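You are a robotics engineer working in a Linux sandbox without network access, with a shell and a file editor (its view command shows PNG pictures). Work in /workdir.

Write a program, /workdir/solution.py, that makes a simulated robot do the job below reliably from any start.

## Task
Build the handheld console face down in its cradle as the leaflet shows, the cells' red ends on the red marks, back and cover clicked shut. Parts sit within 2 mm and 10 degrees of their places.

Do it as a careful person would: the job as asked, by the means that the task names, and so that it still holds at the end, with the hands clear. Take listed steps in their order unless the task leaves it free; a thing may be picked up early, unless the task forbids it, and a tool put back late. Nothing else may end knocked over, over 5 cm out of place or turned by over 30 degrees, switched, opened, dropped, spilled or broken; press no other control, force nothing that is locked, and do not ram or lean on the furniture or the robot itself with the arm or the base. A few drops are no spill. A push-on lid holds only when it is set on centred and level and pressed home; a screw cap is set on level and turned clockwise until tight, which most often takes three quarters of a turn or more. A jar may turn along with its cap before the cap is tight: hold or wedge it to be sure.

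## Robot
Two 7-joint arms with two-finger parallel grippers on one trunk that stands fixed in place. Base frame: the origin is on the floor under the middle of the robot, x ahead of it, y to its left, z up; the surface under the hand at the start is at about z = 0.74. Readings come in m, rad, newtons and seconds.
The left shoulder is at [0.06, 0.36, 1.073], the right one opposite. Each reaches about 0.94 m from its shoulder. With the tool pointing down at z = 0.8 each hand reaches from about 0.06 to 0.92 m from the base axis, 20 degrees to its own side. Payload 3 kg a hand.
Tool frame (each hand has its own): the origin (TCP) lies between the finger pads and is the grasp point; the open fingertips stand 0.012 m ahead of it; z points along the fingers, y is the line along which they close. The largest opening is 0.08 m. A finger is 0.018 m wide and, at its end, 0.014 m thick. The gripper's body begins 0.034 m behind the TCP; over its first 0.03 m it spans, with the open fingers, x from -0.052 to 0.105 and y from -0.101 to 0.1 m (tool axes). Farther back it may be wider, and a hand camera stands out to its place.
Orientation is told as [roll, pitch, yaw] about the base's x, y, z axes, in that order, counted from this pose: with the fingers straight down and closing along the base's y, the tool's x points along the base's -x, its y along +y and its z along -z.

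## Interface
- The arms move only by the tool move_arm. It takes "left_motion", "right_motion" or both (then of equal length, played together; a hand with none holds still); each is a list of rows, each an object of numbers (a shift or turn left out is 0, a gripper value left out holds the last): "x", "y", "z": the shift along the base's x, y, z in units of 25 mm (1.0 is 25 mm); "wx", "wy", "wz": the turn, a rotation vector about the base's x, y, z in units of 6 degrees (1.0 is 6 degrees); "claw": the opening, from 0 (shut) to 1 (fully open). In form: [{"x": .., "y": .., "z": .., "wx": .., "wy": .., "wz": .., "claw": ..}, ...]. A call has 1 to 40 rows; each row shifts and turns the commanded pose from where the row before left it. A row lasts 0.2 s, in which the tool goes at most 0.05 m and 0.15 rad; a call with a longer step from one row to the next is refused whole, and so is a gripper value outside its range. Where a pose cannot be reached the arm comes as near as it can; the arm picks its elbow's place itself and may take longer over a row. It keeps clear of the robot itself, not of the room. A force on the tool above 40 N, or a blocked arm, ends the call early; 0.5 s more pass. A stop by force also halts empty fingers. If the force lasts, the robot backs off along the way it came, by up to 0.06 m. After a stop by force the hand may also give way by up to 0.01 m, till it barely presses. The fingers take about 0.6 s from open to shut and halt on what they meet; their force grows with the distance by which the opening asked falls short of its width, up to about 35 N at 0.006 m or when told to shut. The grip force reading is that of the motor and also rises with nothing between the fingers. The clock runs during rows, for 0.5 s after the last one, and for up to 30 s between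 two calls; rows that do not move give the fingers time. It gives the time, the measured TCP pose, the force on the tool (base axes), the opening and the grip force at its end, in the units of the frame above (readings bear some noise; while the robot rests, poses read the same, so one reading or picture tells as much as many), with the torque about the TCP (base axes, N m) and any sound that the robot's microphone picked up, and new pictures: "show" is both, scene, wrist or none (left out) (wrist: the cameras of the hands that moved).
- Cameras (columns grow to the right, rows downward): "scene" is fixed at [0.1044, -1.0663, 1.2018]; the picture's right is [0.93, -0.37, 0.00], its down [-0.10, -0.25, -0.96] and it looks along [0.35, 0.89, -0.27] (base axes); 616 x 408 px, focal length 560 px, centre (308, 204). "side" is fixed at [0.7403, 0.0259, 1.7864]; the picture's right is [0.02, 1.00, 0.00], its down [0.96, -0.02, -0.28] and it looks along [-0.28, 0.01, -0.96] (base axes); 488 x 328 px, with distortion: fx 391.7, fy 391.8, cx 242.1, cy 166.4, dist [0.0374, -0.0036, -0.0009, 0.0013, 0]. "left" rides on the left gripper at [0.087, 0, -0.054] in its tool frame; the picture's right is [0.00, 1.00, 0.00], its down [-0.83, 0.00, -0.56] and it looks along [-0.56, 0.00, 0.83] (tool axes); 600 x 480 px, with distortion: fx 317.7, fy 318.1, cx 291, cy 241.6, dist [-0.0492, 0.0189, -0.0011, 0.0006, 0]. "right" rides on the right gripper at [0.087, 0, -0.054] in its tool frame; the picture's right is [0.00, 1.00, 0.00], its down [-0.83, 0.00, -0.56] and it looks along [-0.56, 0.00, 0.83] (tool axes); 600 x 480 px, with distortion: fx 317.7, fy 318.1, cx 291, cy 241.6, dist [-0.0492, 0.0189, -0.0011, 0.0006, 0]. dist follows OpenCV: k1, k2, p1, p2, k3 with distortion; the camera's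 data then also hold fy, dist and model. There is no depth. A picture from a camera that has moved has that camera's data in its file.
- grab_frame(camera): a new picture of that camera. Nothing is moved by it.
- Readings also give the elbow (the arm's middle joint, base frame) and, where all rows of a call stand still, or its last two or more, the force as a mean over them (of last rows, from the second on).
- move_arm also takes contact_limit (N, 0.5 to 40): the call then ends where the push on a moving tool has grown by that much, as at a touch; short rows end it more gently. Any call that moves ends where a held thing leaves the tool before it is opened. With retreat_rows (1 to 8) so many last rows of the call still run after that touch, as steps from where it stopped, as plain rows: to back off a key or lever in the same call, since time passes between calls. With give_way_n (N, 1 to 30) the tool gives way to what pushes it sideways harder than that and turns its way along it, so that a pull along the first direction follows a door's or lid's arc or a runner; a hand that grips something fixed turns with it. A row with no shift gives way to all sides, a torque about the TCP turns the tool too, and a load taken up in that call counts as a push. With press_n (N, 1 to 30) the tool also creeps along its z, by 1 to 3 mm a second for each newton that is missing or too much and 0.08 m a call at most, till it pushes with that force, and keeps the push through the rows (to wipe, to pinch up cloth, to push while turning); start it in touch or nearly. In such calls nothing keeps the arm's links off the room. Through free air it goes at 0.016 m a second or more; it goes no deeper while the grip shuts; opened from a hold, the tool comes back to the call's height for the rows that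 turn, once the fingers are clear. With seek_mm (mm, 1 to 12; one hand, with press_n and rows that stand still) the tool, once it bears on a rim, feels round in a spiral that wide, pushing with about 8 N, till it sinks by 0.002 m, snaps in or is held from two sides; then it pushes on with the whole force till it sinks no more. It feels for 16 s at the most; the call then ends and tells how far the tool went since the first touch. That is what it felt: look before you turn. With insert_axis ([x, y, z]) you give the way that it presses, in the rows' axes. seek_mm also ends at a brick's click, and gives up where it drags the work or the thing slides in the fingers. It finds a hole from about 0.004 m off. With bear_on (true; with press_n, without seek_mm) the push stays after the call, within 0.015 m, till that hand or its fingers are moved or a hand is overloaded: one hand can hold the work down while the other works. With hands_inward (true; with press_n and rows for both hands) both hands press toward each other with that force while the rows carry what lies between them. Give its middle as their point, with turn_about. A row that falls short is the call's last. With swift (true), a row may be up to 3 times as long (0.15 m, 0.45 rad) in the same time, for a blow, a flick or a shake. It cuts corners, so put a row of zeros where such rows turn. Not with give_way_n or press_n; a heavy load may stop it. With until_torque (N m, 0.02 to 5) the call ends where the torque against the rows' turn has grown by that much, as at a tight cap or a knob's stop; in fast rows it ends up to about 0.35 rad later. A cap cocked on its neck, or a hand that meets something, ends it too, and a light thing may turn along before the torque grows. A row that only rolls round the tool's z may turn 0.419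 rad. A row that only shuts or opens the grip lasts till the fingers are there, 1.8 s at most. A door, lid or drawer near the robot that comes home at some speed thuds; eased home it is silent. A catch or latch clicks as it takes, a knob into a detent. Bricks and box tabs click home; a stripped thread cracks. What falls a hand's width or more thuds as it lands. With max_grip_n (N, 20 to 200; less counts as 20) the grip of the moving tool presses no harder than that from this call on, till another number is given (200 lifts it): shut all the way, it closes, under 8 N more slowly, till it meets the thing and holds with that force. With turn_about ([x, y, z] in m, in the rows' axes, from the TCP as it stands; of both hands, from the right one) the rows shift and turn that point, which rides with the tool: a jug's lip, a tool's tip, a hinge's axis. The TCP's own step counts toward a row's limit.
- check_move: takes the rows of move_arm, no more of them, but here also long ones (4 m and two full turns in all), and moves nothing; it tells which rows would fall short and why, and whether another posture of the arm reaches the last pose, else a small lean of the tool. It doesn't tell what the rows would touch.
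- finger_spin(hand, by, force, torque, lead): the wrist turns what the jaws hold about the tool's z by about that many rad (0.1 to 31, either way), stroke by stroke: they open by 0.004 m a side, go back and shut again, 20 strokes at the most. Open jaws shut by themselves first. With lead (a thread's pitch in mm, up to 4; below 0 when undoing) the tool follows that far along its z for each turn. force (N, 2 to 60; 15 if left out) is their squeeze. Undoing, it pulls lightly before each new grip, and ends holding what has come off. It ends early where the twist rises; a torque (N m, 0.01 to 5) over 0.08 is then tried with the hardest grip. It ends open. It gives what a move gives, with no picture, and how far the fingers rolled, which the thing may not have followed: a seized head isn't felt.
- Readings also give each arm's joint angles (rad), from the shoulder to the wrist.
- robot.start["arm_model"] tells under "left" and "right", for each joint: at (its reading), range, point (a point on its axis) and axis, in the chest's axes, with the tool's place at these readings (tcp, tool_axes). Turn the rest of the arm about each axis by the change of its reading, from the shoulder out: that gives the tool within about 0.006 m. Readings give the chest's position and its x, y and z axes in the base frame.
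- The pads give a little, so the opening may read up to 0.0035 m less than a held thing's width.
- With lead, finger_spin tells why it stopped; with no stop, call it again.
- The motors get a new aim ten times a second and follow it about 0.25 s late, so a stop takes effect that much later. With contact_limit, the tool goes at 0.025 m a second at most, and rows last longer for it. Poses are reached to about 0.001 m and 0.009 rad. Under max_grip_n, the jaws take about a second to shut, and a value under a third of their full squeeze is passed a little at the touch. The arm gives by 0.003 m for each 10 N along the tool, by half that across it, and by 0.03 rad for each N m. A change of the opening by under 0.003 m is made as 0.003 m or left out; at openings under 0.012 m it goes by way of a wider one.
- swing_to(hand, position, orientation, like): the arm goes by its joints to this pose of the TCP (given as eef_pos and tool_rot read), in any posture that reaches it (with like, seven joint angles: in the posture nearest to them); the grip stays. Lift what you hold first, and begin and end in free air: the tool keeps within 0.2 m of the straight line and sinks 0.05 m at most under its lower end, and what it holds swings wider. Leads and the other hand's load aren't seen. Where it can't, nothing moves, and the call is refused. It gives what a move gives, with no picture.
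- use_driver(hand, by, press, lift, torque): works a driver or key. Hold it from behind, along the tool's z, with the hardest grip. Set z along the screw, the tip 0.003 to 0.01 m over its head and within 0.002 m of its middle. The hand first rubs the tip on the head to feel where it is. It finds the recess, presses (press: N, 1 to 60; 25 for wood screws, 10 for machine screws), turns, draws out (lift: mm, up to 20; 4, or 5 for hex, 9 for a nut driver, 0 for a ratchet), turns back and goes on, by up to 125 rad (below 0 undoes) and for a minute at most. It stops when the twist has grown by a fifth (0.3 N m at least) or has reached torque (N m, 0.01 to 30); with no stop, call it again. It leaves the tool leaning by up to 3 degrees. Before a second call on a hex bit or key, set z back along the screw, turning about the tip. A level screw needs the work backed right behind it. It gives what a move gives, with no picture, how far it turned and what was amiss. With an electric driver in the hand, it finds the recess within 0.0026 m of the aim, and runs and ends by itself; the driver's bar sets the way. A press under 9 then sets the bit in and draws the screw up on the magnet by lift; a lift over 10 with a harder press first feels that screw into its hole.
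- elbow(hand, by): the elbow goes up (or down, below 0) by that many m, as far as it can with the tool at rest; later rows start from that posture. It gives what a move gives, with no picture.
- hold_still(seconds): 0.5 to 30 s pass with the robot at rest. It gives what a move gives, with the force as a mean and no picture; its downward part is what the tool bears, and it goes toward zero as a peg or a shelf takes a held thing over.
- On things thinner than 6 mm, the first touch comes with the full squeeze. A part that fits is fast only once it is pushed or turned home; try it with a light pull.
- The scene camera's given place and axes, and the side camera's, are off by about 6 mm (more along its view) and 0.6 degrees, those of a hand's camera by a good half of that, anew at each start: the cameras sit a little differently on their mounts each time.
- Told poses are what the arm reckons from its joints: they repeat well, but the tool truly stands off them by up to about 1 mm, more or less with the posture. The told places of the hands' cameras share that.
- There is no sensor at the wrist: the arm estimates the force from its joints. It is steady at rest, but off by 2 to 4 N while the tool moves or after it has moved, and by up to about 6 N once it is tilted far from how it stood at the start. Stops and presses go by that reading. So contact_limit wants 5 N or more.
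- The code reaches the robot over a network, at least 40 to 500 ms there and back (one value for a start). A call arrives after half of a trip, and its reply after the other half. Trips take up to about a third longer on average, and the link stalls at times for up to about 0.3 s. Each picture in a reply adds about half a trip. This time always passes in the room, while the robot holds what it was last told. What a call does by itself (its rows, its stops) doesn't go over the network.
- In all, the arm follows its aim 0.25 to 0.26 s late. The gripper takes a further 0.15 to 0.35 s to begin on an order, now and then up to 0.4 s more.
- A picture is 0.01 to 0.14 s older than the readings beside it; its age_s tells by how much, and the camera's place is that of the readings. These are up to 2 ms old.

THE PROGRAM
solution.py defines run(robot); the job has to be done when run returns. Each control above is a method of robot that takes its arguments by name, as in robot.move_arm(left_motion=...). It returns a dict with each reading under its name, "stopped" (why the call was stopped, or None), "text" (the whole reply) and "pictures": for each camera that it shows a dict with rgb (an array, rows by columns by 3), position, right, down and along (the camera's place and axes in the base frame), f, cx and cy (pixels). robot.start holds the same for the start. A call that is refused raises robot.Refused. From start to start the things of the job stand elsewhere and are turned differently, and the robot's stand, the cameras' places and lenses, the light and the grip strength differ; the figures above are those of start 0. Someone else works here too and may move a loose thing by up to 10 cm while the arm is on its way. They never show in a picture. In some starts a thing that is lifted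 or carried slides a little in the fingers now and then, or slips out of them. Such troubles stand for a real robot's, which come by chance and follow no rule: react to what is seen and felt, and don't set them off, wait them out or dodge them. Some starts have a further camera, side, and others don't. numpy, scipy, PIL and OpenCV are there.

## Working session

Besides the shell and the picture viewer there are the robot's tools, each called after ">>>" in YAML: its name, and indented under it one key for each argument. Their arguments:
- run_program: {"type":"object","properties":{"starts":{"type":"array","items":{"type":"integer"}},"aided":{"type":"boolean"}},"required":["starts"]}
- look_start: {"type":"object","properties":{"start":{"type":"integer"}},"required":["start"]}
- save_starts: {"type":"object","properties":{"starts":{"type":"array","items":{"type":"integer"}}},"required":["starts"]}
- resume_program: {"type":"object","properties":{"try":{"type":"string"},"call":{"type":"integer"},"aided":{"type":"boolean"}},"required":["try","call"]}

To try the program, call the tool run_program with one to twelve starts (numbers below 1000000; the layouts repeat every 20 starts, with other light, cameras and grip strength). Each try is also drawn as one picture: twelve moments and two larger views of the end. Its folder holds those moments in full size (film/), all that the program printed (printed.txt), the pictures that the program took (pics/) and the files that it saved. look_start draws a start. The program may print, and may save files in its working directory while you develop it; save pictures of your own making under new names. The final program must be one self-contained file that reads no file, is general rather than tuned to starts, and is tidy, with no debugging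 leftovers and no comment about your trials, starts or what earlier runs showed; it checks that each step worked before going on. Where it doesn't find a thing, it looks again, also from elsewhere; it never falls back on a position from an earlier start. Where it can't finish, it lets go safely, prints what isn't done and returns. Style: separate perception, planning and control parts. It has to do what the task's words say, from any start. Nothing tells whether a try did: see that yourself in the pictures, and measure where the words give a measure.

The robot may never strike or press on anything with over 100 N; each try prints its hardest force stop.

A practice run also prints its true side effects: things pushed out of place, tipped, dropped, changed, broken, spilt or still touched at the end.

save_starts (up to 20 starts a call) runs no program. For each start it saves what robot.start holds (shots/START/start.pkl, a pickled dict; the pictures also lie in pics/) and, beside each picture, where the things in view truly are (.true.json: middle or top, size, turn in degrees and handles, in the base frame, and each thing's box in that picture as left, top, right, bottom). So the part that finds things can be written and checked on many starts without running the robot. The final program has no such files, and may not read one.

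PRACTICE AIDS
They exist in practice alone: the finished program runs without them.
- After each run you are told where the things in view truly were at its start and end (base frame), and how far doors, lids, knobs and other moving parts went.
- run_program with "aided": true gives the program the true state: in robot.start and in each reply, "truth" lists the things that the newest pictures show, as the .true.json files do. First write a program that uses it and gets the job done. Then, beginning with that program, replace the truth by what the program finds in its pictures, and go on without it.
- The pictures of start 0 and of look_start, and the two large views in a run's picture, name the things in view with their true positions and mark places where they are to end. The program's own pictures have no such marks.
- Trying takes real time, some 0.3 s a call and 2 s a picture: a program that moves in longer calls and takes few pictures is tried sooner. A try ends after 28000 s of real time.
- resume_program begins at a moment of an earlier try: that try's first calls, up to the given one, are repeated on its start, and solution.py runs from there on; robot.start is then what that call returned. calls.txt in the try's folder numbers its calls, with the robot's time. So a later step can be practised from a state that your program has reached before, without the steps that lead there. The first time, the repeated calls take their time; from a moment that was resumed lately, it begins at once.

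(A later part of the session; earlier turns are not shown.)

```bash
cd /workdir && cat src/a_geom.py src/b_models.py
```

```text
from collections import namedtuple
from copy import copy
from functools import cached_property, lru_cache
from itertools import islice, product

import cv2
import numpy as np
from scipy.spatial import ConvexHull
from scipy.spatial.transform import Rotation

# ======================================================================
# Geometry. Lengths are in mm, angles in degrees, poses are 4 x 4 matrices.
# ======================================================================

EX, EY, EZ = np.eye(3)


def unit(v):
    return v / np.linalg.norm(v, axis=-1, keepdims=True)


def frame(position=(0, 0, 0), axes=np.eye(3)):
    pose = np.eye(4)
    pose[:3, :3], pose[:3, 3] = axes, position
    return pose


def turn(axis, degrees):
    return frame(axes=Rotation.from_rotvec(np.radians(degrees) * np.asarray(axis, float)).as_matrix())


def level(x, y, z, yaw=0.0):
    return frame((x, y, z)) @ turn(EZ, yaw)


def inverse(pose):
    return frame(-pose[:3, :3].T @ pose[:3, 3], pose[:3, :3].T)


def carry(pose, points):
    return np.asarray(points, float) @ pose[:3, :3].T + pose[:3, 3]


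def shifted(pose, by):
    return frame(pose[:3, 3] + by, pose[:3, :3])


def nudged(pose, twist):
    """The pose shifted by twist[:3] and turned about its own origin by twist[3:] (rad)."""
    return frame(pose[:3, 3] + twist[:3], Rotation.from_rotvec(twist[3:]).as_matrix() @ pose[:3, :3])


def twist_between(a, b):
    return np.r_[b[:3, 3] - a[:3, 3], Rotation.from_matrix(b[:3, :3] @ a[:3, :3].T).as_rotvec()]


def gap_between(a, b):
    """Distance and angle from one pose to another."""
    twist = twist_between(a, b)
    return np.linalg.norm(twist[:3]), np.degrees(np.linalg.norm(twist[3:]))


def yaw_of(pose):
    return np.degrees(np.arctan2(pose[1, 0] - pose[0, 1], pose[0, 0] + pose[1, 1]))


def tilt_of(pose):
    return np.degrees(np.arccos(np.clip(pose[2, 2], -1, 1)))


def wrap(degrees):
    return (degrees + 180) % 360 - 180


class Solid:
    """A box, or a cylinder round its z. Its role is 'body', 'hole' or 'print'."""

    def __init__(self, pose, half, is_round=False, role='body'):
        self.pose, self.half, self.is_round, self.role = pose, np.array(half, float), is_round, role

    def moved(self, pose):
        return Solid(pose @ self.pose, self.half, self.is_round, self.role)

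    def distance(self, points):
        """Signed distance of points from the surface, below zero inside."""
        p = (points - self.pose[:3, 3]) @ self.pose[:3, :3]
        if self.is_round:
            q = np.stack([np.hypot(p[..., 0], p[..., 1]) - self.half[0], abs(p[..., 2]) - self.half[2]], -1)
        else:
            q = abs(p) - self.half
        return np.linalg.norm(np.maximum(q, 0), axis=-1) + np.minimum(q.max(-1), 0)

    def pierce(self, starts, rays, margin):
        """How far along each ray it enters and leaves the solid, grown by the margin."""
        starts = (starts - self.pose[:3, 3]) @ self.pose[:3, :3]
        rays = rays @ self.pose[:3, :3] + 1e-7
        half = self.half + margin
        a, b = (-half - starts) / rays, (half - starts) / rays
        enter, leave = np.minimum(a, b).max(-1), np.maximum(a, b).min(-1)
        if self.is_round:
            starts, rays = starts[..., :2], rays[..., :2]
            square = (rays ** 2).sum(-1)
            middle = -(rays * starts).sum(-1) / square
            root = np.sqrt(np.maximum(middle ** 2 - ((starts ** 2).sum(-1) - half[0] ** 2) / square, 0))
            enter, leave = np.maximum(enter, middle - root), np.minimum(leave, middle + root)
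        return enter, leave

    def hides(self, points, eye, margin=-0.08):
        """Which of the points have this solid between themselves and the eye."""
        enter, leave = self.pierce(eye, points - eye, margin)
        return (enter < leave) & (enter < 1) & (leave > 0)

    def edges(self, step):
        """Points along the edges, each with the normals of the two faces that meet there."""
        rows = []
        ends = (-1, 1) if self.role == 'body' else (1,)
        if self.is_round:
            count = max(12, int(2 * np.pi * self.half[0] / step))
            angle = np.arange(count) * 2 * np.pi / count
            out = np.c_[np.cos(angle), np.sin(angle), 0 * angle]
            for s in ends:
                rows.append(np.stack([out * self.half[0] + s * self.half[2] * EZ, out, 0 * out + s * EZ], 1))
        else:
            axes = np.eye(3)
            for i, j, k in ((0, 1, 2), (1, 0, 2), (2, 0, 1))[:3 if self.role == 'body' else 2]:
                count = max(1, int(round(2 * self.half[i] / step)))
                line = ((np.arange(count) + 0.5) * 2 / count - 1)[:, None] * self.half[i] * axes[i]
                for sj in (-1, 1):
                    for sk in ends if k == 2 else (-1, 1):
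                        a, b = sj * axes[j], sk * axes[k]
                        rows.append(np.stack([line + (a + b) * self.half, 0 * line + a, 0 * line + b], 1))
        rows = np.concatenate(rows) @ self.pose[:3, :3].T
        return rows[:, 0] + self.pose[:3, 3], rows[:, 1], rows[:, 2]

    def limbs(self, eye, step):
        """The two outline lines of a cylinder's side, as points and tangents."""
        e = (eye - self.pose[:3, 3]) @ self.pose[:3, :3]
        spread = np.arccos(min(1.0, self.half[0] / max(np.hypot(e[0], e[1]), 1e-6)))
        count = max(1, int(round(2 * self.half[2] / step)))
        line = ((np.arange(count) + 0.5) * 2 / count - 1)[:, None] * self.half[2] * EZ
        angles = np.arctan2(e[1], e[0]) + np.array([-spread, spread])
        points = np.concatenate([line + self.half[0] * np.array([np.cos(a), np.sin(a), 0]) for a in angles])
        return carry(self.pose, points), np.tile(self.pose[:3, 2], (len(points), 1))

    def skin(self, step):
        """Points spread over the surface."""
        grid = np.stack(np.meshgrid(*[np.linspace(-h, h, int(2 * h / step) + 2) for h in self.half]), -1)
        points = grid.reshape(-1, 3)
        points = points[(abs(points) > self.half - 1e-6).any(1)]
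        if self.is_round:
            points[:, :2] *= (abs(points[:, :2]).max(1) / (np.hypot(*points[:, :2].T) + 1e-9))[:, None]
        return carry(self.pose, points)


def box(x, y, z, role='body'):
    """A box from its ranges; a single number r stands for (-r, r)."""
    low, high = np.array([sorted(r) if np.ndim(r) else (-r, r) for r in (x, y, z)], float).T
    return Solid(frame((low + high) / 2), (high - low) / 2, role=role)


def disc(x, y, radius, z, role='body'):
    return Solid(frame((x, y, (z[0] + z[1]) / 2)), (radius, radius, abs(z[1] - z[0]) / 2), True, role)


def rounded_block(x, y, height, radius):
    """The solids of a block whose upper and upright edges are rounded."""
    x, y, z = x - radius, y - radius, height - radius
    solids = [box(x + radius, y, (0, z)), box(x, y + radius, (0, z)), box(x, y, (0, height))]
    for s in (-1, 1):
        solids += [disc(s * x, -z, radius, (-y, y)).moved(turn(EX, -90)), disc(-z, s * y, radius, (-x, x)).moved(turn(EY, 90)),
                   disc(s * x, y, radius, (0, z)), disc(s * x, -y, radius, (0, z))]
    return solids


class Shape:
    """A rigid thing made of solids, with the points on its edges that a camera can follow."""

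    def __init__(self, solids, step=1.0):
        self.solids, self.step = solids, step
        self.bodies = [s for s in solids if s.role == 'body']
        points, tangents = [], []
        for solid in solids:
            p, a, b = solid.edges(step)
            filled = sum(self.contains(p + 0.1 * (i * a + j * b)).astype(int) for i in (-1, 1) for j in (-1, 1))
            real = filled == 2 if solid.role == 'print' else filled % 2 == 1
            points.append(p[real])
            tangents.append(np.cross(a, b)[real])
        self.points, self.tangents = np.concatenate(points), np.concatenate(tangents)
        self.skin = np.concatenate([s.skin(2 * step) for s in self.bodies])
        self.hull = self.skin[ConvexHull(self.skin).vertices]
        self.radius = np.linalg.norm(self.hull - (self.hull.min(0) + self.hull.max(0)) / 2, axis=1).max()

    def contains(self, points):
        inside = np.any([s.distance(points) < 0 for s in self.bodies], 0)
        for solid in self.solids:
            if solid.role == 'hole':
                inside &= solid.distance(points) > 0
        return inside

    def placed(self, pose):
        return [s.moved(pose) for s in self.bodies]

    def squeezed(self, direction, share):
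        """The shape with a share of its size along one of its axes."""
        scale = 1 - (1 - share) * np.round(direction) ** 2
        return Shape([Solid(frame(s.pose[:3, 3] * scale), s.half * (1 if s.is_round else scale), s.is_round, s.role)
                      for s in self.solids], self.step)

    def seen_edges(self, eye):
        """The edge points and tangents that an eye (in the shape's axes) sees."""
        limbs = [s.limbs(eye, self.step) for s in self.bodies if s.is_round]
        points = np.concatenate([self.points] + [p for p, _ in limbs])
        tangents = np.concatenate([self.tangents] + [t for _, t in limbs])
        seen = ~np.any([s.hides(points, eye) for s in self.bodies], 0)
        return points[seen], tangents[seen]
from a_geom import *

# ======================================================================
# The kit and its bench. Each part is drawn as it lies in the finished console,
# with its origin in the middle of its underside; x points to the shoulder keys.
# Seats and fixtures are told from the middle of the front shell's underside.
# ======================================================================

SIDES = (-1, 1)
TABLE, BOARD = -20.0, -6.0
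PROJECT_BOARD = box((-185, 125), 360, (TABLE, BOARD))
LEAFLET = box((0, 200), 210, (0, 330)).moved(frame((124, 0, TABLE)) @ turn(EY, 30.3))
BEYOND_TABLE = box((-3000, -248), 3000, (TABLE, TABLE + 1))
CRADLE = ([box((40.5 * s, 51.3 * s), 14, (BOARD, 8.6)) for s in SIDES]
          + [box(14, (80.8 * s, 91.3 * s), (BOARD, 8.6)) for s in SIDES])
FIXTURES = [box(1500, 1500, (TABLE - 20, TABLE)), PROJECT_BOARD, LEAFLET] + CRADLE


def front_shell_solids():
    solids = [box(40, 80, (0, 2.5)), box((-12, 28), 29, (0, 2.5), 'print'),
              box((-40, -37.5), 80, (0, 13.5)), box((37.5, 40), 40.5, (0, 13.5)),
              box((-12, 20), (-70, -38), (0, 6)), box((-10.5, 19.5), (38, 70), (0, 6)), box((-33, -21), 17, (0, 6)),
              box((-7.9, 15.9), (-58.4, -49.6), (-1, 6), 'hole'), box((-0.4, 8.4), (-65.9, -42.1), (-1, 6), 'hole'),
              disc(-2, 46, 5.3, (-1, 6), 'hole'), disc(11, 62, 5.3, (-1, 6), 'hole'),
              disc(-24.5, 55, 11.5, (0, 6)), disc(-24.5, 55, 9.4, (2.5, 6), 'hole')]
    for s in SIDES:
        solids += [box(40, (77.5 * s, 80 * s), (0, 13.5)), box((37.5, 40), (67.5 * s, 80 * s), (0, 13.5)),
                   box((-29.9, -24.1), (3.1 * s, 12.9 * s), (-1, 6), 'hole'), disc(25.6, 70 * s, 2.55, (0, 13.5)),
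                   box((-12, 28), (31.4 * s, 33.3 * s), (0, 6)), box((-16.4, -14.4), (20 * s, 30 * s), (0, 6)),
                   box((30.4, 32.5), (20 * s, 30 * s), (0, 6)), box((31.3, 33.5), (44 * s, 64 * s), (0, 8)),
                   box((34.3, 36.9), (20 * s, 34 * s), (0, 16.8)), box((-36.9, -34.3), (20 * s, 34 * s), (0, 16.8)),
                   box(8, (74.3 * s, 76.9 * s), (0, 16.8))]
    for y in (30, -60):
        solids += [disc(-25, y, 4, (0, 13.5)), disc(-25, y, 2, (0, 20))]
    for x, y in ((-6.5, 64), (15.5, 44), (-8.5, -41.5), (16.5, -66.5)):
        solids += [disc(x, y, 2.7, (0, 8.2)), disc(x, y, 1.5, (0, 12.6))]
    return solids


FRONT_SHELL = Shape(front_shell_solids(), 1.5)
SHELL_OUTLINE = Shape(FRONT_SHELL.solids[:3] + [box(40, (77.5 * s, 80 * s), (0, 13.5)) for s in SIDES], 2)


def back_shell_solids():
    solids = rounded_block(40, 80, 12, 3.2) + [box((25.2, 34.8), 29.8, (0, 12), 'print'), box(1, 22, (0, 18.5))]
    for s in SIDES:
        solids += [box(18.8, (27.2 * s, 29 * s), (0, 22)), box((-4 * s, -14 * s), (12 * s, 24 * s), (0, 12), 'print')]
        solids += [box((17 * t, 18.8 * t), (10 * s, 29 * s), (0, 22)) for t in SIDES]
    return solids


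def pad_solids(holes, domes):
    return ([box(16.5, 17, (0, 2))] + [disc(x, y, 1.9, (-1, 2), 'hole') for x, y in holes]
            + [disc(x, y, 3.3, (0, 4)) for x, y in domes] + [disc(x, y, 1.9, (0, 4), 'print') for x, y in domes])


class Hold:
    """Two opposite faces of a part that the fingers can pinch.

    The faces lie `width` apart round `middle`; `half` is their half length and half height. The angles are those of
    the closing line from the part's y; without any, it runs along the part's z. The fingertips overlap the faces by
    `bites` (least, most). A soft sheet is only squeezed a little, and the fingertips may graze what it lies on.
    """

    def __init__(self, width, middle, half, angles, bites, slides=(0,), soft=False):
        self.width, self.half, self.slides = width, np.array(half), slides
        self.soft = soft
        self.closing, self.graze = (width - 2.5, 1.6) if soft else (0.0, 0.0)
        self.from_above = angles is not None
        self.angles = [angle + flip for angle in (angles if self.from_above else [0]) for flip in (0, 180)]
        self.base = frame(middle) @ turn(EX, 0 if self.from_above else 90)
        self.bite, self.extra = bites[0], bites[1] - bites[0]


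class Part:
    """A part of the kit. `ways` are its turns that look and fit alike; `colours` tells the least share of each.

    One that clicks `lodges` so high over its seat till it is pushed, at its middle, where it is `crown` high.
    """

    def __init__(self, name, colours, solids, seat, ways, holds, marks=(), lodges=0.0, crown=0.0):
        self.name, self.colours, self.seat, self.ways, self.holds, self.marks = name, colours, seat, ways, holds, marks
        self.lodges, self.crown = lodges, crown
        self.shape = Shape(solids, 0.8 if max(s.half.max() for s in solids) < 20 else 1.5)
        low, high = self.shape.hull.min(0), self.shape.hull.max(0)
        self.size = np.r_[high[:2] - low[:2], high[2]]
        self.middle = self.size[2] / 2 * EZ
        self.skin = np.r_[self.shape.skin, self.shape.hull[self.shape.hull[:, 2] < low[2] + 0.01] * (1, 1, 0)]
        self.steadiness = 1.0 if self.size[:2].min() > 30 else 0.1

    def angle_between(self, a, b):
        """The least turn from one lie of the part to another."""
        likeness = np.einsum('ij,wij->w', a[:3, :3], b[:3, :3] @ self.ways[:, :3, :3]).max()
        return np.degrees(np.arccos(min(1.0, (likeness - 1) / 2)))

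    def upright(self, pose):
        """The same lie of the part, told in the way that leans least."""
        return max((pose @ way for way in self.ways), key=lambda p: round(p[2, 2], 6))


def turns(count, axis=EZ, height=0.0):
    return np.array([frame(height * EZ) @ turn(axis, 360 * k / count) @ frame(-height * EZ) for k in range(count)])


ROUND = turns(24)
ALL_ANGLES = np.arange(0, 180, 7.5)


def kit():
    """The parts in the leaflet's order. The small ones are drawn without the chamfer at their foot."""
    key = [disc(0, 0, 6.55, (8.2, 10)), disc(0, 0, 4.4, (0.5, 8.2))]
    cross = [disc(0, 0, 14, (8, 10)), box(11.3, 3.85, (1.2, 8)), box(3.85, 11.3, (1.2, 8))]
    shoulder = [box((-4.5, -1.7), 15.35, (1, 10)), box((-1.7, 4.5), 13, (1, 10)),
                box((-2.2, -1.2), 13, (-5, -1), 'print').moved(turn(EX, 180))]
    strip = [box(4.55, 16.05, (8.7, 10)), box(2.5, (3.45, 12.5), (1, 8.7)), box(2.5, (-12.5, -3.45), (1, 8.7))]
    speaker = [disc(0, 0, 9, (0.5, 3)), disc(0, 0, 6.9, (3, 8))]
    screen = [box(22.1, 31.1, (0.4, 5.5)), box((5.1, 22.1), 11, (0, 5.5), 'print')]
    teal = pad_solids([(-11, 10), (11, -10)], [(6.5, 8), (-6.5, -8)])
    purple = pad_solids([(-12.5, 12.5), (12.5, -12.5)], [(8, 0), (-8, 0), (0, 8), (0, -8)])
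    circuit = [box(31, 72, (0, 1.6)), box((5.4, 18.9), 27.8, (0, 8.6)),
               disc(-25, 30, 2.4, (-1, 1.6), 'hole'), disc(-25, -60, 2.4, (-1, 1.6), 'hole')]
    cell = [s.moved(frame((0, 0, 7)) @ turn(EX, -90))
            for s in (disc(0, 0, 6.8, (-25, 23.8)), disc(0, 0, 2.5, (23.8, 25)), disc(0, 0, 6.8, (-25, 11), 'print'))]

    dark, yellow, banded = dict(black=0.3, grey=0), dict(yellow=0.3, orange=0), dict(black=0.3, red=0.06, grey=0)
    red_end = [('red', (0, 17, 7))]
    by_flange = [Hold(13, (0, 0, 9), (1, 1), ALL_ANGLES, (2.4, 6)), Hold(10, (0, 0, 5), (3.5, 3.5), None, (3, 6))]
    by_sides = [Hold(9, (0, 0, 5), (13, 5), [90], (3, 6)), Hold(31, (-3, 0, 5), (1.5, 5), [0], (4, 8)),
                Hold(26, (1.4, 0, 5), (3.1, 5), [0], (3, 5)), Hold(10, (0, 0, 5), (4.5, 13), None, (3.5, 7))]
    by_edges = [Hold(33, (0, 0, 1), (17, 1), [90], (2.4, 3.2), (0, -4, 4, -8, 8), soft=True),
                Hold(34, (0, 0, 1), (16.5, 1), [0], (2.4, 3.2), (0, -4, 4, -8, 8), soft=True)]
    by_ends = [Hold(50, (0, 0, 7), (2.5, 2.5), [0], (4, 5.5))]
    return [
        Part('blue key', dict(blue=0.3), key, level(-2, 46, -2), ROUND, by_flange),
        Part('red key', dict(red=0.3), key, level(11, 62, -2), ROUND, by_flange),
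        Part('cross key', dark, cross, level(4, -54, -2), turns(4),
             [Hold(28, (0, 0, 9), (1, 1), ALL_ANGLES, (2.4, 6)), Hold(10, (0, 0, 5), (7, 7), None, (6, 10))]),
        Part('left shoulder key', dark, shoulder, level(38.5, 54, 2.7), turns(1), by_sides),
        Part('right shoulder key', dark, shoulder, level(38.5, -54, 2.7), turns(1), by_sides),
        Part('start key strip', dict(white=0.3, grey=0), strip, level(-27, 0, -2.5), turns(2),
             [Hold(9, (0, 0, 9.25), (16, 0.75), [90], (2.4, 6)),
              Hold(32, (0, 0, 9.25), (4.5, 0.75), [0], (2.4, 6), (0, -5, 5)),
              Hold(10, (0, 0, 5), (2.5, 12.5), None, (3, 5))]),
        Part('loudspeaker', dict(black=0.1, grey=0, white=0), speaker, level(-24.5, 55, 3.3), ROUND,
             [Hold(13.8, (0, 0, 5.5), (1, 2.5), ALL_ANGLES, (2.4, 4.2)),
              Hold(18, (0, 0, 1.5), (1, 1.5), ALL_ANGLES, (2.2, 8)), Hold(8, (0, 0, 4), (5.5, 5.5), None, (4, 8))]),
        Part('screen', dict(orange=0.04, tan=0, grey=0, white=0), screen, level(8, 0, 3.3), turns(1),
             [Hold(62, (0, 0, 2.75), (22, 2.75), [0], (2.6, 4.5), (0, -4.5, 4.5)),
              Hold(44, (0, 0, 2.75), (31, 2.75), [90], (2.6, 4.5))]),
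        Part('teal pad', dict(teal=0.3), teal, level(4.5, 54, 8.2), turns(2), by_edges),
        Part('purple pad', dict(purple=0.3), purple, level(4, -54, 8.2), turns(2), by_edges),
        Part('circuit board', dict(green=0.3), circuit, level(0, 0, 13.5), turns(1),
             [Hold(13.5, (12.15, 0, 5.1), (27.8, 3.5), [90], (4, 6)),
              Hold(55.6, (12.15, 0, 5.1), (6.75, 3.5), [0], (4, 6))]),
        Part('back shell', yellow, back_shell_solids(), level(0, 0, 14.3), turns(1),
             [Hold(58, (0, 0, 17), (18, 5), [0], (6.5, 8.5))], lodges=1.2, crown=18.7),
        Part('near cell', banded, cell, level(-9, 0, 26.3), turns(72, EY, 7), by_ends, red_end, lodges=5.6, crown=14),
        Part('far cell', banded, cell, level(9, 0, 26.3, 180), turns(72, EY, 7), by_ends, red_end, lodges=5.6, crown=14),
        Part('cover', yellow, rounded_block(22, 32, 18, 2.5), level(0, 0, 26.1), turns(2),
             [Hold(44, (0, 0, 9), (32, 9), [90], (10, 13)), Hold(64, (0, 0, 9), (22, 9), [0], (10, 13))],
             lodges=1.2, crown=18)]
```

```bash
cd /workdir && cat src/c_hand.py src/d_vision.py
```

```text
from b_models import *

# ======================================================================
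# The hand, in the tool's axes.
# ======================================================================

DOWN = np.diag([-1.0, 1.0, -1.0, 1.0])
TIP = 12.2
FINGER_HALF, FINGER_THICK, FULL_OPENING = 8.75, 14.5, 80.0
LENS = frame((87, 0, -54)) @ turn(EY, -34.2) @ turn(EZ, 90)
PALM = [box(32, 101, (-100, -34)), box((-52, -32), 13, (-80, -40)), box((32, 99), 25, (-85, -47)),
        box((32, 108), 25, (-85, -62)), disc(0, 0, 65, (-160, -100)), disc(0, 0, 110, (-260, -175))]


def hand_pose(position, yaw=0.0, pitch=0.0):
    """Fingers down; at no yaw the camera is on the robot's side, and pitch raises it."""
    return frame(position) @ turn(EZ, yaw) @ turn(EY, pitch) @ DOWN


def fingertips(inner, outer=None):
    """The room that the fingertips take while they go from one opening to another."""
    outer = inner if outer is None else outer
    return [box(FINGER_HALF, (s * inner / 2, s * (outer / 2 + FINGER_THICK)), (-5.6, TIP)) for s in SIDES]


def shanks(opening):
    return [box(10.5, (s * (opening / 2 + 8), s * (opening / 2 + 27)), (-34, -5.6)) for s in SIDES]
from c_hand import *

# ======================================================================
# Perception: fitting a shape's edges to pictures.
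# ======================================================================

FAINT = 0.06


def sample(image, pixels, method=cv2.INTER_LINEAR):
    """The image's values at an array of pixel places, rows by columns by 2."""
    return cv2.remap(image, np.float32(pixels), None, method)


# The rays on which materials lie in log(R/G), log(B/G), with the board's mat as the origin.
PALETTE = dict(mat=[(-0.05, 0), (0.01, 0)], table=[(-0.25, -0.1), (-0.5, -0.14), (-2.5, -0.19)],
               grey=[(0.13, -0.06), (0.2, -0.13)], teal=[(-0.65, -0.07), (-2.5, -0.05)],
               blue=[(-0.02, 0.3), (-0.2, 0.5), (-1, 0.8)], purple=[(0.36, 0.25), (0.9, 1.1)],
               red=[(0.6, -0.1), (2.5, -0.35)], yellow=[(0.37, -0.68), (0.55, -2.5)], tan=[(0.33, -0.3), (0.44, -0.52)],
               orange=[(0.56, -0.45), (0.8, -1.4)], green=[(-0.08, -0.27), (-1.3, -0.9)])
COLOURS = list(PALETTE) + ['black', 'white']


@lru_cache(maxsize=None)
def palette_chart():
    """The nearest material for each chroma, in steps of 0.01 from -2.5."""
    chart = np.zeros((len(PALETTE), 501, 501), np.uint8)
    for layer, ray in zip(chart, PALETTE.values()):
        cv2.polylines(layer, [np.int32(np.rint(np.array(ray) * 100 + 250))], False, 1)
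    return np.argmin([cv2.distanceTransform(1 - layer, cv2.DIST_L2, 5) for layer in chart], 0).astype(np.uint8)


def share(labels, colours):
    return np.isin(labels, [COLOURS.index(name) for name in colours]).mean()


class View:
    """A picture from a hand's camera, with the hand as it stood."""

    def __init__(self, picture, hand, opening, mount, mat_colour):
        self.rgb, self.mat_colour = np.asarray(picture['rgb']), mat_colour
        self.smooth = cv2.GaussianBlur(self.rgb.astype(np.float32), (0, 0), 0.7)
        self.hand, self.opening, self.pose = hand, opening, hand @ mount
        self.focal = np.array([picture['f'], picture.get('fy', picture['f'])])
        self.centre = np.array([picture['cx'], picture['cy']])
        self.distortion = np.array(picture.get('dist', np.zeros(5)), float)

    @property
    def eye(self):
        return self.pose[:3, 3]

    @property
    def fingers(self):
        return [s.moved(self.hand) for s in fingertips(self.opening) + shanks(self.opening)]

    def project(self, points):
        p = (points - self.eye) @ self.pose[:3, :3]
        flat = np.clip(p[..., :2] / np.maximum(p[..., 2:], 1.0), -2, 2)
        x, y = flat[..., 0], flat[..., 1]
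        k1, k2, p1, p2, k3 = self.distortion
        r = x * x + y * y
        bent = [x * k + 2 * p1 * x * y + p2 * (r + 2 * x * x), y * k + 2 * p2 * x * y + p1 * (r + 2 * y * y)]
        return np.stack(bent, -1) * self.focal + self.centre

    def rays(self, pixels):
        flat = (np.atleast_2d(pixels) - self.centre) / self.focal
        flat = cv2.undistortPoints(flat[:, None], np.eye(3), self.distortion)[:, 0]
        return unit(np.c_[flat, np.ones(len(flat))] @ self.pose[:3, :3].T)

    def on_level(self, pixels, z):
        rays = self.rays(pixels)
        return self.eye + rays * ((z - self.eye[2]) / np.minimum(rays[:, 2:], -0.05))

    def shows(self, pixels, margin=3):
        return ((pixels > margin) & (pixels < np.array(self.rgb.shape[1::-1]) - 1 - margin)).all(-1)

    def edges_of(self, shape, pose, blockers=()):
        """The shape's edge points and tangents (its own axes) that nothing hides from this camera."""
        points, tangents = shape.seen_edges(carry(inverse(pose), self.eye))
        placed = carry(pose, points)
        seen = self.shows(self.project(placed))
        for solid, margin in [(s, 0.3) for s in self.fingers] + [(s, -0.05) for s in blockers]:
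            seen &= ~solid.hides(placed, self.eye, margin)
        return points[seen], tangents[seen]

    @cached_property
    def ray_grid(self):
        """The rays of every third pixel."""
        rows, columns = np.mgrid[1:self.rgb.shape[0]:3, 1:self.rgb.shape[1]:3]
        return self.rays(np.c_[columns.ravel(), rows.ravel()]).reshape(*rows.shape, 3)

    def covered(self, solids, margin, floor):
        """The pixels on which these solids, grown by the margin, lie in front of a floor at this height."""
        ends = self.eye + self.ray_grid * ((floor - self.eye[2]) / np.minimum(self.ray_grid[..., 2:], -0.05))
        mask = np.any([solid.hides(ends, self.eye, margin) for solid in solids], 0)
        return cv2.resize(np.float32(mask), self.rgb.shape[1::-1]) > 0.5

    @cached_property
    def labels(self):
        """Each pixel's place in COLOURS. Black and white are told by the light on the bench round about."""
        image = (cv2.GaussianBlur(self.smooth, (0, 0), 0.7) + 2) / self.mat_colour
        a, b = (np.clip(np.rint(np.log(image[..., k] / image[..., 1]) * 100 + 250), 0, 500).astype(int) for k in (0, 2))
        labels = palette_chart()[b, a]
        mat, table, grey = (labels == COLOURS.index(name) for name in ('mat', 'table', 'grey'))
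        light, bench = image[..., 1] / np.where(table, 0.7, 1).astype(np.float32), np.float32(mat | table)
        shade = light / (cv2.blur(light * bench, (75, 75)) + 0.01) * (cv2.blur(bench, (75, 75)) + 0.01)
        labels[(mat | table) & (shade < 0.5) | grey & (shade < 0.72)] = COLOURS.index('black')
        labels[grey & (shade > 1.02)] = COLOURS.index('white')
        return labels

    def coloured(self, colours):
        return np.isin(self.labels, [COLOURS.index(name) for name in colours])

    @cached_property
    def ridges(self):
        """The picture's edges as ridges of one height and width, each with its direction as a doubled angle."""
        image = cv2.GaussianBlur(self.smooth, (0, 0), 0.5)
        scale = 1 / (image.mean(2, keepdims=True) + 25)
        gy, gx = (np.gradient(image, axis=k) * scale for k in (0, 1))
        doubled = np.stack([(gx * gx - gy * gy).sum(2), (2 * gx * gy).sum(2)], -1)
        power, angle = np.linalg.norm(doubled, axis=2), np.arctan2(doubled[..., 1], doubled[..., 0]) / 2
        across, places = np.stack([np.cos(angle), np.sin(angle)], -1), np.indices(power.shape)[::-1].transpose(1, 2, 0)
        crest = (power >= sample(power, places + across)) & (power > sample(power, places - across))
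        return 2.2 * cv2.GaussianBlur(doubled * (crest / (power + FAINT ** 2))[..., None].astype(np.float32), (0, 0), 0.9)

    def support(self, points, tangents):
        """How well an edge in the picture bears out each edge point (poses by points), from about 0 to 1."""
        pixels = self.project(points)
        x, y = np.moveaxis(unit(self.project(points + 0.1 * tangents) - pixels + 1e-12), -1, 0)
        return (sample(self.ridges, pixels) * np.stack([y * y - x * x, -2 * x * y], -1)).sum(-1)

    def find_edges(self, points, tangents, reach):
        """Looks across each edge point for the picture's edge, up to reach pixels away.

        Gives its offset in pixels, its weight, and the pixels by which the point crosses the edge per mm.
        """
        pixels = self.project(points)
        along = unit(self.project(points + 0.1 * tangents) - pixels + 1e-12)
        across = np.c_[-along[:, 1], along[:, 0]]
        steps = np.arange(-reach - 1, reach + 1.01, 0.5)
        line = pixels[:, None] + steps[:, None] * across[:, None]
        profile = np.mean([sample(self.smooth, line + k * along[:, None], cv2.INTER_CUBIC) for k in (-1, 0, 1)], 0)
        slope = np.linalg.norm(profile[:, 2:] - profile[:, :-2], axis=2) / (profile.mean((1, 2))[:, None] + 25)
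        before, here, after, steps = slope[:, :-2], slope[:, 1:-1], slope[:, 2:], steps[2:-2]
        score = ((here >= before) & (here > after)) * np.sqrt(abs(here)) * np.exp(-0.5 * (steps / (0.6 * reach)) ** 2)
        best = np.arange(len(points)), score.argmax(1)
        before, here, after = before[best], here[best], after[best]
        offset = steps[best[1]] + 0.25 * np.clip((before - after) / np.minimum(before - 2 * here + after, -1e-6), -1, 1)
        found = (score[best] > 0) & self.shows(pixels, reach + 2)
        weight = found * here ** 2 / (here ** 2 + FAINT ** 2) / (1 + (offset / (0.3 * reach)) ** 2) ** 2
        gradient = np.stack([((self.project(points + 0.05 * e) - pixels) * across).sum(1) / 0.05 for e in np.eye(3)], 1)
        return offset, weight, gradient


def stiffness(spread, axes=np.eye(3)):
    """The weight of a belief in a pose, from its spread in mm and degrees along the given axes."""
    both = np.kron(np.eye(2), axes)
    return both @ np.diag((np.array(spread, float) * np.repeat([1, np.pi / 180], 3)) ** -2) @ both.T


def supports(views, shape, poses, blockers=()):
    """How well the pictures' edges bear out each of some poses that lie close together."""
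    poses = np.array(poses)
    found = [np.zeros((len(poses), 1))]
    for view in views:
        points, tangents = view.edges_of(shape, poses[len(poses) // 2], blockers)
        if len(points):
            axes = poses[:, :3, :3].transpose(0, 2, 1)
            found.append(view.support(points @ axes + poses[:, None, :3, 3], tangents @ axes))
    return np.concatenate(found, 1).mean(1)


def scan(views, shape, pose, directions, reach, step, blockers=()):
    """The best of the poses that are shifted from this one along the directions, and its support."""
    run = np.arange(-int(reach / step), int(reach / step) + 1) * step
    poses = [shifted(pose, np.dot(amounts, directions)) for amounts in product(run, repeat=len(directions))]
    scores = supports(views, shape, poses, blockers)
    return poses[scores.argmax()], scores.max()


def fit(views, shape, pose, belief, reaches=(4, 3, 2, 2), blockers=(), believed=None):
    """The pose near the given one at which the shape's edges lie on the pictures', and its support."""
    believed = pose if believed is None else believed
    for turn_number, reach in enumerate(reaches):
        if turn_number % 2 == 0:
            edges = [(view, *view.edges_of(shape, pose, blockers)) for view in views]
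        normal, pull = belief.copy(), belief @ twist_between(pose, believed)
        for view, points, tangents in edges:
            if len(points):
                points = carry(pose, points)
                offset, weight, gradient = view.find_edges(points, tangents @ pose[:3, :3].T, reach)
                rows = np.c_[gradient, np.cross(points - pose[:3, 3], gradient)]
                normal += rows.T @ (rows * weight[:, None])
                pull += rows.T @ (weight * offset)
        pose = nudged(pose, np.linalg.solve(normal, pull))
    return pose, supports(views, shape, [pose], blockers)[0]


def calibrate(views, shape, pose, mount, reaches, height_spread=30.0):
    """Fits the level shape's pose and the camera's mount together; each view may be off a little by itself."""
    slop = np.array([twist_between(view.hand @ mount, view.pose) for view in views])
    for reach in reaches:
        normal = np.zeros((12 + slop.size,) * 2)
        pull = np.zeros(len(normal))
        normal[:6, :6] = stiffness((30, 30, height_spread, 0.002, 0.002, 30))
        normal[6:12, 6:12] = stiffness((5, 5, 5, 1, 1, 1))
        normal[12:, 12:] = np.kron(np.eye(len(views)), stiffness((0.15, 0.15, 0.15, 0.02, 0.02, 0.02)))
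        pull[12:] = -normal[12:, 12:] @ slop.ravel()
        for i, view in enumerate(views):
            view.pose = nudged(view.hand @ mount, slop[i])
            points, tangents = view.edges_of(shape, pose)
            points = carry(pose, points)
            offset, weight, gradient = view.find_edges(points, tangents @ pose[:3, :3].T, reach)
            by_camera = -np.c_[gradient, np.cross(points - view.eye, gradient)]
            rows = np.zeros((len(points), len(normal)))
            rows[:, :6] = np.c_[gradient, np.cross(points - pose[:3, 3], gradient)]
            rows[:, 6:12] = by_camera @ np.kron(np.eye(2), view.hand[:3, :3])
            rows[:, 12 + 6 * i:18 + 6 * i] = by_camera
            normal += 0.3 * rows.T @ (rows * weight[:, None])
            pull += 0.3 * rows.T @ (weight * offset)
        change = np.linalg.solve(normal, pull)
        pose, mount, slop = nudged(pose, change[:6]), nudged(mount, change[6:12]), slop + change[12:].reshape(-1, 6)
    for view in views:
        view.pose = view.hand @ mount
    return pose, mount
```

```bash
cd /workdir && cat src/e_find.py
```

```text
from d_vision import *

# ======================================================================
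# Perception: finding the shell and the loose parts.
# ======================================================================


def yellowness(view):
    return (view.smooth[..., 0] - view.smooth[..., 2]) / (view.smooth.sum(2) + 20)


def spot_shell(view, height, yaws=range(-30, 31, 2)):
    """The likeness and rough pose of what looks most like the front shell: a lone yellow frame round a window."""
    cell, low = 2.0, np.array([250.0, -400, height + 6])
    places = low + cell * np.stack(np.mgrid[0:350, 0:400, 0:1], -1)[:, :, 0]
    plan = np.float32(sample(yellowness(view), view.project(places)) > 0.13)
    offsets = cell * np.stack(np.mgrid[-55:56, -55:56, 0:1], -1)[:, :, 0]
    found = []
    for yaw in yaws:
        x, y, _ = np.moveaxis(carry(turn(EZ, -yaw), offsets), -1, 0)
        outside, window = np.maximum(abs(x) - 40, abs(y) - 80), (abs(x - 8) < 20) & (abs(y) < 29)
        zones = (((outside < 0) & ~window, 1), (window, -0.5), ((outside > 0) & (outside < 20), -1))
        scores = cv2.filter2D(plan, -1, np.float32(sum(sign * zone / zone.sum() for zone, sign in zones)))
        best = np.unravel_index(scores.argmax(), scores.shape)
        found.append((scores[best], level(*places[best][:2], height, yaw)))
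    return max(found, key=lambda f: f[0])


def mat_colour(view, shell):
    """The colour of the board's mat round the shell, as this camera sees it."""
    pixels = view.project(carry(shell, [(x, y, BOARD) for x in (-80, -65, 65, 80) for y in range(-100, 101, 5)]))
    return np.median(sample(view.smooth, pixels[view.shows(pixels)][None])[0], 0)


def line_up(view, shell, rough):
    """Moves the view's camera so that its picture of the shell falls on the shell's supposed pose."""
    seen = shell
    if rough:
        plain = copy(view)
        plain.smooth = np.repeat(50 + 200 * yellowness(view)[..., None], 3, 2)
        seen = spot_shell(view, shell[2, 3], [yaw_of(shell)])[1]
        seen = fit([plain], SHELL_OUTLINE, seen, stiffness((5, 5, 5, 0.2, 0.2, 2)), (12, 10, 8, 6, 4))[0]
    starts = [scan([view], FRONT_SHELL, shifted(seen, depth * unit(view.eye - seen[:3, 3])), view.pose[:3, :2].T, 3, 0.6)
              for depth in (-4, 0, 4)]
    fits = [fit([view], FRONT_SHELL, pose, stiffness((2, 2, 2, 0.3, 0.3, 1)), (3, 3, 2, 2)) for pose, _ in starts]
    view.pose = shell @ inverse(max(fits, key=lambda f: f[1])[0]) @ view.pose


def shell_and_mount(views, shell, mount):
    """The shell's pose and the camera's mount from pictures all round the shell, and the worst picture's support."""
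    for attempt in range(4):
        for view in views:
            line_up(view, shell, rough=attempt == 0)
        shell, mount = calibrate(views, FRONT_SHELL, shell, mount, (2, 4, 3, 2, 2, 2))
        worst = min(supports([view], FRONT_SHELL, [shell])[0] for view in views)
        if attempt and worst > 0.4:
            break
    return shell, mount, worst


def thick(view, shell, mask, narrowest):
    """The mask without long stretches that are narrower than so many mm."""
    width = max(3, int(narrowest * view.focal[0] / (view.eye[2] - shell[2, 3]) / 2) * 2 + 1)
    mask = cv2.morphologyEx(np.uint8(mask), cv2.MORPH_CLOSE, cv2.getStructuringElement(cv2.MORPH_CROSS, (3, 3)))
    brush = cv2.getStructuringElement(cv2.MORPH_ELLIPSE, (width, width))
    return mask & cv2.dilate(cv2.morphologyEx(mask, cv2.MORPH_OPEN, brush), brush)


def outlines_in(mask):
    return [outline[:, 0] for outline in cv2.findContours(mask, cv2.RETR_EXTERNAL, cv2.CHAIN_APPROX_SIMPLE)[0]]


Spot = namedtuple('Spot', 'doubt middle outline cut')


class Bench:
    """What is known of the bench: the front shell's pose, the parts seated in it, and boxes round the loose things."""

    def __init__(self, shell):
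        self.shell, self.seated, self.boxes = shell, [], []

    def placed(self, solids):
        return [solid.moved(self.shell) for solid in solids]

    def contents(self):
        return [solid for part in self.seated for solid in part.shape.placed(self.shell @ part.seat)]

    def fixed(self):
        return self.placed(FIXTURES + FRONT_SHELL.bodies) + self.contents()

    def at(self, shell):
        """The same bench with the shell at another pose."""
        other = copy(self)
        other.shell = shell
        return other

    def blockers(self, place, radius):
        """The fixed things that may hide some of a part with this radius at this place."""
        solids = self.placed([PROJECT_BOARD] + CRADLE + FRONT_SHELL.bodies) + self.contents()
        return [solid for solid in solids if solid.distance(place) < radius + 25]

    def landmark(self):
        """The shape that shows where the console stands, its pose on the front shell, and the solids that lie on it."""
        names = [part.name for part in self.seated]
        if 'back shell' not in names:
            return FRONT_SHELL, np.eye(4), self.contents()
        back, *later = self.seated[names.index('back shell'):]
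        return back.shape, back.seat, [solid for part in later for solid in part.shape.placed(self.shell @ part.seat)]

    def shell_in(self, views, blockers=()):
        """The front shell's pose as these pictures have it, and its support."""
        shape, seat, covers = self.landmark()
        pose, support = fit(views, shape, self.shell @ seat, stiffness((1, 1, 0.7, 0.1, 0.1, 0.4)), (5, 4, 3, 2, 2, 2),
                            covers + list(blockers))
        return pose @ inverse(seat), support

    def ground(self, point):
        """The height of the table, the board or the shell's plates under a point."""
        x, y, _ = carry(inverse(self.shell), point)
        on_board = PROJECT_BOARD.distance(np.array([x, y, BOARD])) < 1
        return self.shell[2, 3] + (6 if self.on_console(point) else BOARD if on_board else TABLE)

    def rested(self, part, pose):
        """The pose set down on the table or the board, if it is very nearly there."""
        points = carry(pose, part.skin)
        lowest = points[points[:, 2].argmin()]
        gap = lowest[2] - self.ground(carry(pose, part.middle))
        flat = flattened(part, pose)[1] < 1
        return shifted(pose, -gap * EZ) if flat and abs(gap) < 3.5 and not self.on_console(lowest) else pose

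    def on_console(self, point):
        return (abs(carry(inverse(self.shell), point)[:2]) < (40, 80)).all()

    def off_board(self, point):
        return PROJECT_BOARD.distance(carry(inverse(self.shell), point))

    def hidden(self, view, screens):
        """The pixels that show the fingers, the leaflet, what is beyond the table, or one of the screens."""
        return view.covered(view.fingers + self.placed([LEAFLET, BEYOND_TABLE]) + screens, 1.5, self.shell[2, 3] + TABLE)

    def console_screens(self):
        return self.placed([box(40, 80, (BOARD, 14))] + CRADLE) + [s for s in self.contents() if s.half.max() > 17]

    def screens_for(self, part, place):
        """The solids that could be mistaken for the part round a place: within the console, only those of its colours."""
        if not self.on_console(place):
            return self.console_screens()
        alike = [other for other in self.seated if set(other.colours) & set(part.colours)]
        return self.placed(CRADLE) + [solid for other in alike for solid in other.shape.placed(self.shell @ other.seat)]

    def footprint(self, view, outline, height):
        """The level pose and the sides of the rectangle round an outline, for a thing seen at this height."""
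        z = self.ground(view.on_level(outline.mean(0), self.shell[2, 3])[0]) + height
        (x, y), sides, yaw = cv2.minAreaRect(np.float32(view.on_level(outline, z)[:, :2]))
        return level(x, y, z, yaw), np.array(sides) + 0.01

    def spots(self, view, part, screens=None):
        """The patches of the picture that could be the part, the least doubtful first."""
        hidden = self.hidden(view, self.console_screens() if screens is None else screens)
        hidden[[0, -1]] = hidden[:, [0, -1]] = True
        telling = [name for name, least in part.colours.items() if least and name != 'black']
        mask = (thick(view, self.shell, view.coloured(part.colours) & ~hidden, 4.5)
                | thick(view, self.shell, view.coloured(telling) & ~hidden, 0))
        spots = []
        for outline in outlines_in(mask):
            pose, sides = self.footprint(view, outline, 0.7 * part.size[2])
            ratios = np.log(np.sort(sides) / np.sort(part.size)[1:])
            if ratios.sum() > -1.8:
                patch = cv2.fillPoly(np.zeros(hidden.shape, np.uint8), [outline], 1)
                inside, ring = view.labels[patch > 0], cv2.dilate(patch, np.ones((9, 9))) > patch
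                doubt = (abs(ratios) * np.where(ratios < 0, (0.6, 1.0), (0.5, 1.5))).sum() + 0.3 * hidden[ring].any()
                doubt += sum(0.5 * max(0, 1 - share(inside, [name]) / least) for name, least in part.colours.items() if least)
                doubt += ('white' not in part.colours) * share(inside, ['white'])
                doubt += 0.8 * max(0, 0.7 - share(view.labels[ring], ['mat', 'table', 'tan', 'black']))
                spots.append(Spot(doubt + self.off_board(pose[:3, 3]) / 300, pose[:3, 3], outline, hidden[ring].any()))
        return sorted(spots, key=lambda spot: spot.doubt)

    def note(self, view, screens=()):
        """Renews the boxes round the compact things that a picture from above shows; the screens get none."""
        def plainly_shown(solid):
            corners = solid.skin(1000)
            return view.shows(view.project(corners)).all() and not any(f.hides(corners, view.eye).any() for f in view.fingers)

        self.boxes = [solid for solid in self.boxes if not plainly_shown(solid)
                      and all(solid.distance(screen.pose[:3, 3]) > 0 for screen in screens)]
        mask = ~(view.coloured(['mat', 'table']) | self.hidden(view, self.console_screens() + list(screens)))
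        for outline in outlines_in(thick(view, self.shell, mask, 7.5)):
            pose, sides = self.footprint(view, outline, 6)
            compact = cv2.contourArea(outline) > 0.45 * np.prod(cv2.minAreaRect(outline)[1])
            on_table = carry(inverse(self.shell), pose[:3, 3])[0] > -230 and self.off_board(pose[:3, 3]) < 150
            if compact and on_table and sides.max() < 260:
                self.boxes.append(box(*sides / 2, (-6, np.clip(0.6 * sides.min(), 12, 28) - 6)).moved(pose))


def tangent_planes(view, outline):
    """Planes through the camera that touch an outline from all sides, as outward normals and offsets."""
    rays = view.rays(outline) @ view.pose[:3, :3]
    angles = np.arange(24) * np.pi / 12
    across = np.c_[np.cos(angles), np.sin(angles)]
    reach = (across @ (rays[:, :2] / rays[:, 2:]).T).max(1) + 0.3 / view.focal[0]
    normals = unit(np.c_[across, -reach]) @ view.pose[:3, :3].T
    return normals, normals @ view.eye


def misfit_of(misses, part):
    return np.log(1 + (misses / (0.04 * part.shape.radius + 0.4)) ** 2).mean(-1)


def poses_within(part, normals, offsets, middle):
    """Unlike poses in which the part touches the planes from inside, the best first."""
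    hull, radius = part.shape.hull - part.middle, part.shape.radius
    axes = np.concatenate([turns(24)[:, :3, :3], Rotation.random(250, random_state=0).as_matrix()])
    middles = np.tile(middle, (len(axes), 1))
    for scale in (0.4, 0.3, 0.2, 0.15, 0.1, 0.07, 0.05, 0.04, 0.04, 0.04):
        arms = hull[(normals @ axes @ hull.T).argmax(2)] @ axes.transpose(0, 2, 1)
        misses = offsets - ((arms + middles[:, None]) * normals).sum(2)
        rows = np.concatenate([0 * arms + normals, np.cross(arms, normals) / radius], 2)
        weighed = rows.transpose(0, 2, 1) / (1 + (misses[:, None] / (scale * radius + 0.4)) ** 2)
        change = np.linalg.solve(weighed @ rows + 0.1 * np.eye(6), weighed @ misses[..., None])[..., 0]
        middles, axes = middles + change[:, :3], Rotation.from_rotvec(change[:, 3:] / radius).as_matrix() @ axes
    misfits = misfit_of(misses, part)
    found, left = [], np.argsort(misfits)[:np.sum(misfits < misfits.min() + 0.8)]
    while len(left) and len(found) < 16:
        found.append(frame(middles[left[0]], axes[left[0]]) @ frame(-part.middle))
        likeness = np.einsum('nij,wij->nw', axes[left], axes[left[0]] @ part.ways[:, :3, :3]).max(1)
        left = left[likeness < 1 + 2 * np.cos(np.radians(20))]
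    return found


def evidence(views, shape, pose, blockers):
    """The length of the shape's edges that the pictures bear out, less a share of all of it, per mm of its radius."""
    total = 0.0
    for view in views:
        points, tangents = view.edges_of(shape, pose, blockers)
        if len(points):
            points, tangents = carry(pose, points), tangents @ pose[:3, :3].T
            lengths = np.linalg.norm(np.cross(tangents, unit(points - view.eye)), axis=1) * shape.step
            total += lengths @ (view.support(points[None], tangents[None])[0] - 0.25)
    return total / shape.radius / len(views)


def spun(views, part, pose, reach, blockers=()):
    """The pose turned about its z to where the pictures bear it out best."""
    poses = [pose @ turn(EZ, angle) for angle in np.arange(-reach, reach + 0.1, 2.5)]
    return max(poses, key=lambda p: evidence(views, part.shape, p, blockers))


def marks_shown(views, part, pose):
    """The share of the part's coloured marks that show where this pose would have them."""
    shown = []
    for view, (colour, place) in product(views, part.marks):
        pixel = view.project(carry(pose, place))
        if view.shows(pixel):
            shown.append(view.labels[round(pixel[1]), round(pixel[0])] == COLOURS.index(colour))
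    return np.mean(shown) if shown else 0.0


def flattened(part, pose):
    """The pose turned so that the part lies flat on the side that is most nearly down, and by what angle."""
    axis = max(np.r_[pose[:3, :3].T, -pose[:3, :3].T], key=lambda a: a[2])
    turned = nudged(pose @ frame(part.middle), np.r_[0, 0, 0, np.cross(axis, EZ) / np.sinc(np.arccos(min(1, axis[2])) / np.pi)])
    return turned @ frame(-part.middle), np.degrees(np.arccos(min(1, axis[2])))


Sighting = namedtuple('Sighting', 'worth support pose')


def locate(views, outlines, part, middle, blockers, expected=None):
    """The sightings of the part that fit its outlines and edges in the views, the best first."""
    normals, offsets = (np.concatenate(x) for x in zip(*map(tangent_planes, views, outlines)))
    random = np.random.default_rng(0)

    def tried(pose, lean):
        pose, support = fit(views, part.shape, pose, stiffness((2, 2, 2, lean, lean, 6)), (5, 4, 3, 2, 2, 2), blockers)
        pose = part.upright(pose)
        misfit = misfit_of(offsets - (carry(pose, part.shape.hull) @ normals.T).max(0), part)
        likely = 0.5 * (lean < 1) + part.steadiness * (tilt_of(pose) < 45) + 2 * marks_shown(views, part, pose)
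        likely += expected is not None and part.angle_between(expected, pose) < 50
        return Sighting(evidence(views, part.shape, pose, blockers) - misfit + likely, support, pose)

    def tries(pose):
        flat, angle = flattened(part, part.upright(pose))
        return [tried(pose, 6)] + ([tried(flat, 0.001)] if angle < 15 else [])

    def ranked(sightings):
        return sorted(sightings, key=lambda sighting: -sighting.worth)

    guesses = poses_within(part, normals, offsets, middle)
    guesses += [level(*carry(pose, part.middle)[:2], middle[2] - 0.7 * part.size[2], yaw_of(pose)) for pose in guesses[:2]]
    if expected is not None:
        flat = flattened(part, expected)[0]
        guesses.append(shifted(flat, carry(guesses[0], part.middle) - carry(flat, part.middle)))
    found = ranked(sum(map(tries, guesses), []))
    for count in range(40):
        if count >= 6 and found[0].support > 0.48:
            break
        jolt = random.normal(0, np.r_[1.2, 1.2, 1.2, 3.5 / np.sqrt(part.size @ part.size - part.size ** 2)])
        chosen = found[random.integers(min(len(found), 1 + count % 4 * 2))].pose
        found = ranked(found + tries(chosen @ nudged(frame(part.middle), jolt) @ frame(-part.middle)))
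    return ranked(found + tries(spun(views, part, found[0].pose, 45, blockers)))


def pose_near(views, part, seat, blockers):
    """The pose at or a little over its seat at which the pictures bear the part out best, and its support."""
    belief = stiffness((1.5, 1.5, 3, 8, 8, 3))
    fits = [fit(views, part.shape, shifted(seat, height * EZ), belief, (4, 4, 3, 2, 2, 2), blockers) for height in (0, 2, 4, 6.5)]
    return max(fits, key=lambda f: evidence(views, part.shape, f[0], blockers))


def in_hand(view, part, hold, held, directions, reach, spread):
    """The held part's pose in the hand and its support, sought along these axes of the tool round the supposed pose."""
    shape, axes = part.shape, view.hand[:3, :3]
    if hold.soft:
        shape = shape.squeezed(held[1, :3], view.opening / hold.width)
    pose = scan([view], shape, view.hand @ held, np.array(directions) @ axes.T, reach, 0.4)[0]
    pose, support = fit([view], shape, pose, stiffness(spread, axes), (3, 3, 2, 2, 2, 2))
    return inverse(view.hand) @ pose, support


def as_gripped(view, part, hold, held):
    """Closing fingers draw a part in a little, but don't move it across their pads."""
    return in_hand(view, part, hold, held, [EZ], 4, (0.1, 0.3, 1, 0.7, 0.7, 0.7))


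def as_carried(view, part, hold, held):
    """One picture shows well how a part has moved across the line of sight."""
    across = unit(np.cross(EY, carry(held, part.middle) - LENS[:3, 3]))
    return in_hand(view, part, hold, held, [across], 8, (0.5, 0.5, 0.5, 2, 2, 2))


def slid(part, held, seen):
    return np.linalg.norm(carry(seen, part.shape.hull) - carry(held, part.shape.hull), axis=1).mean() > 0.9
```

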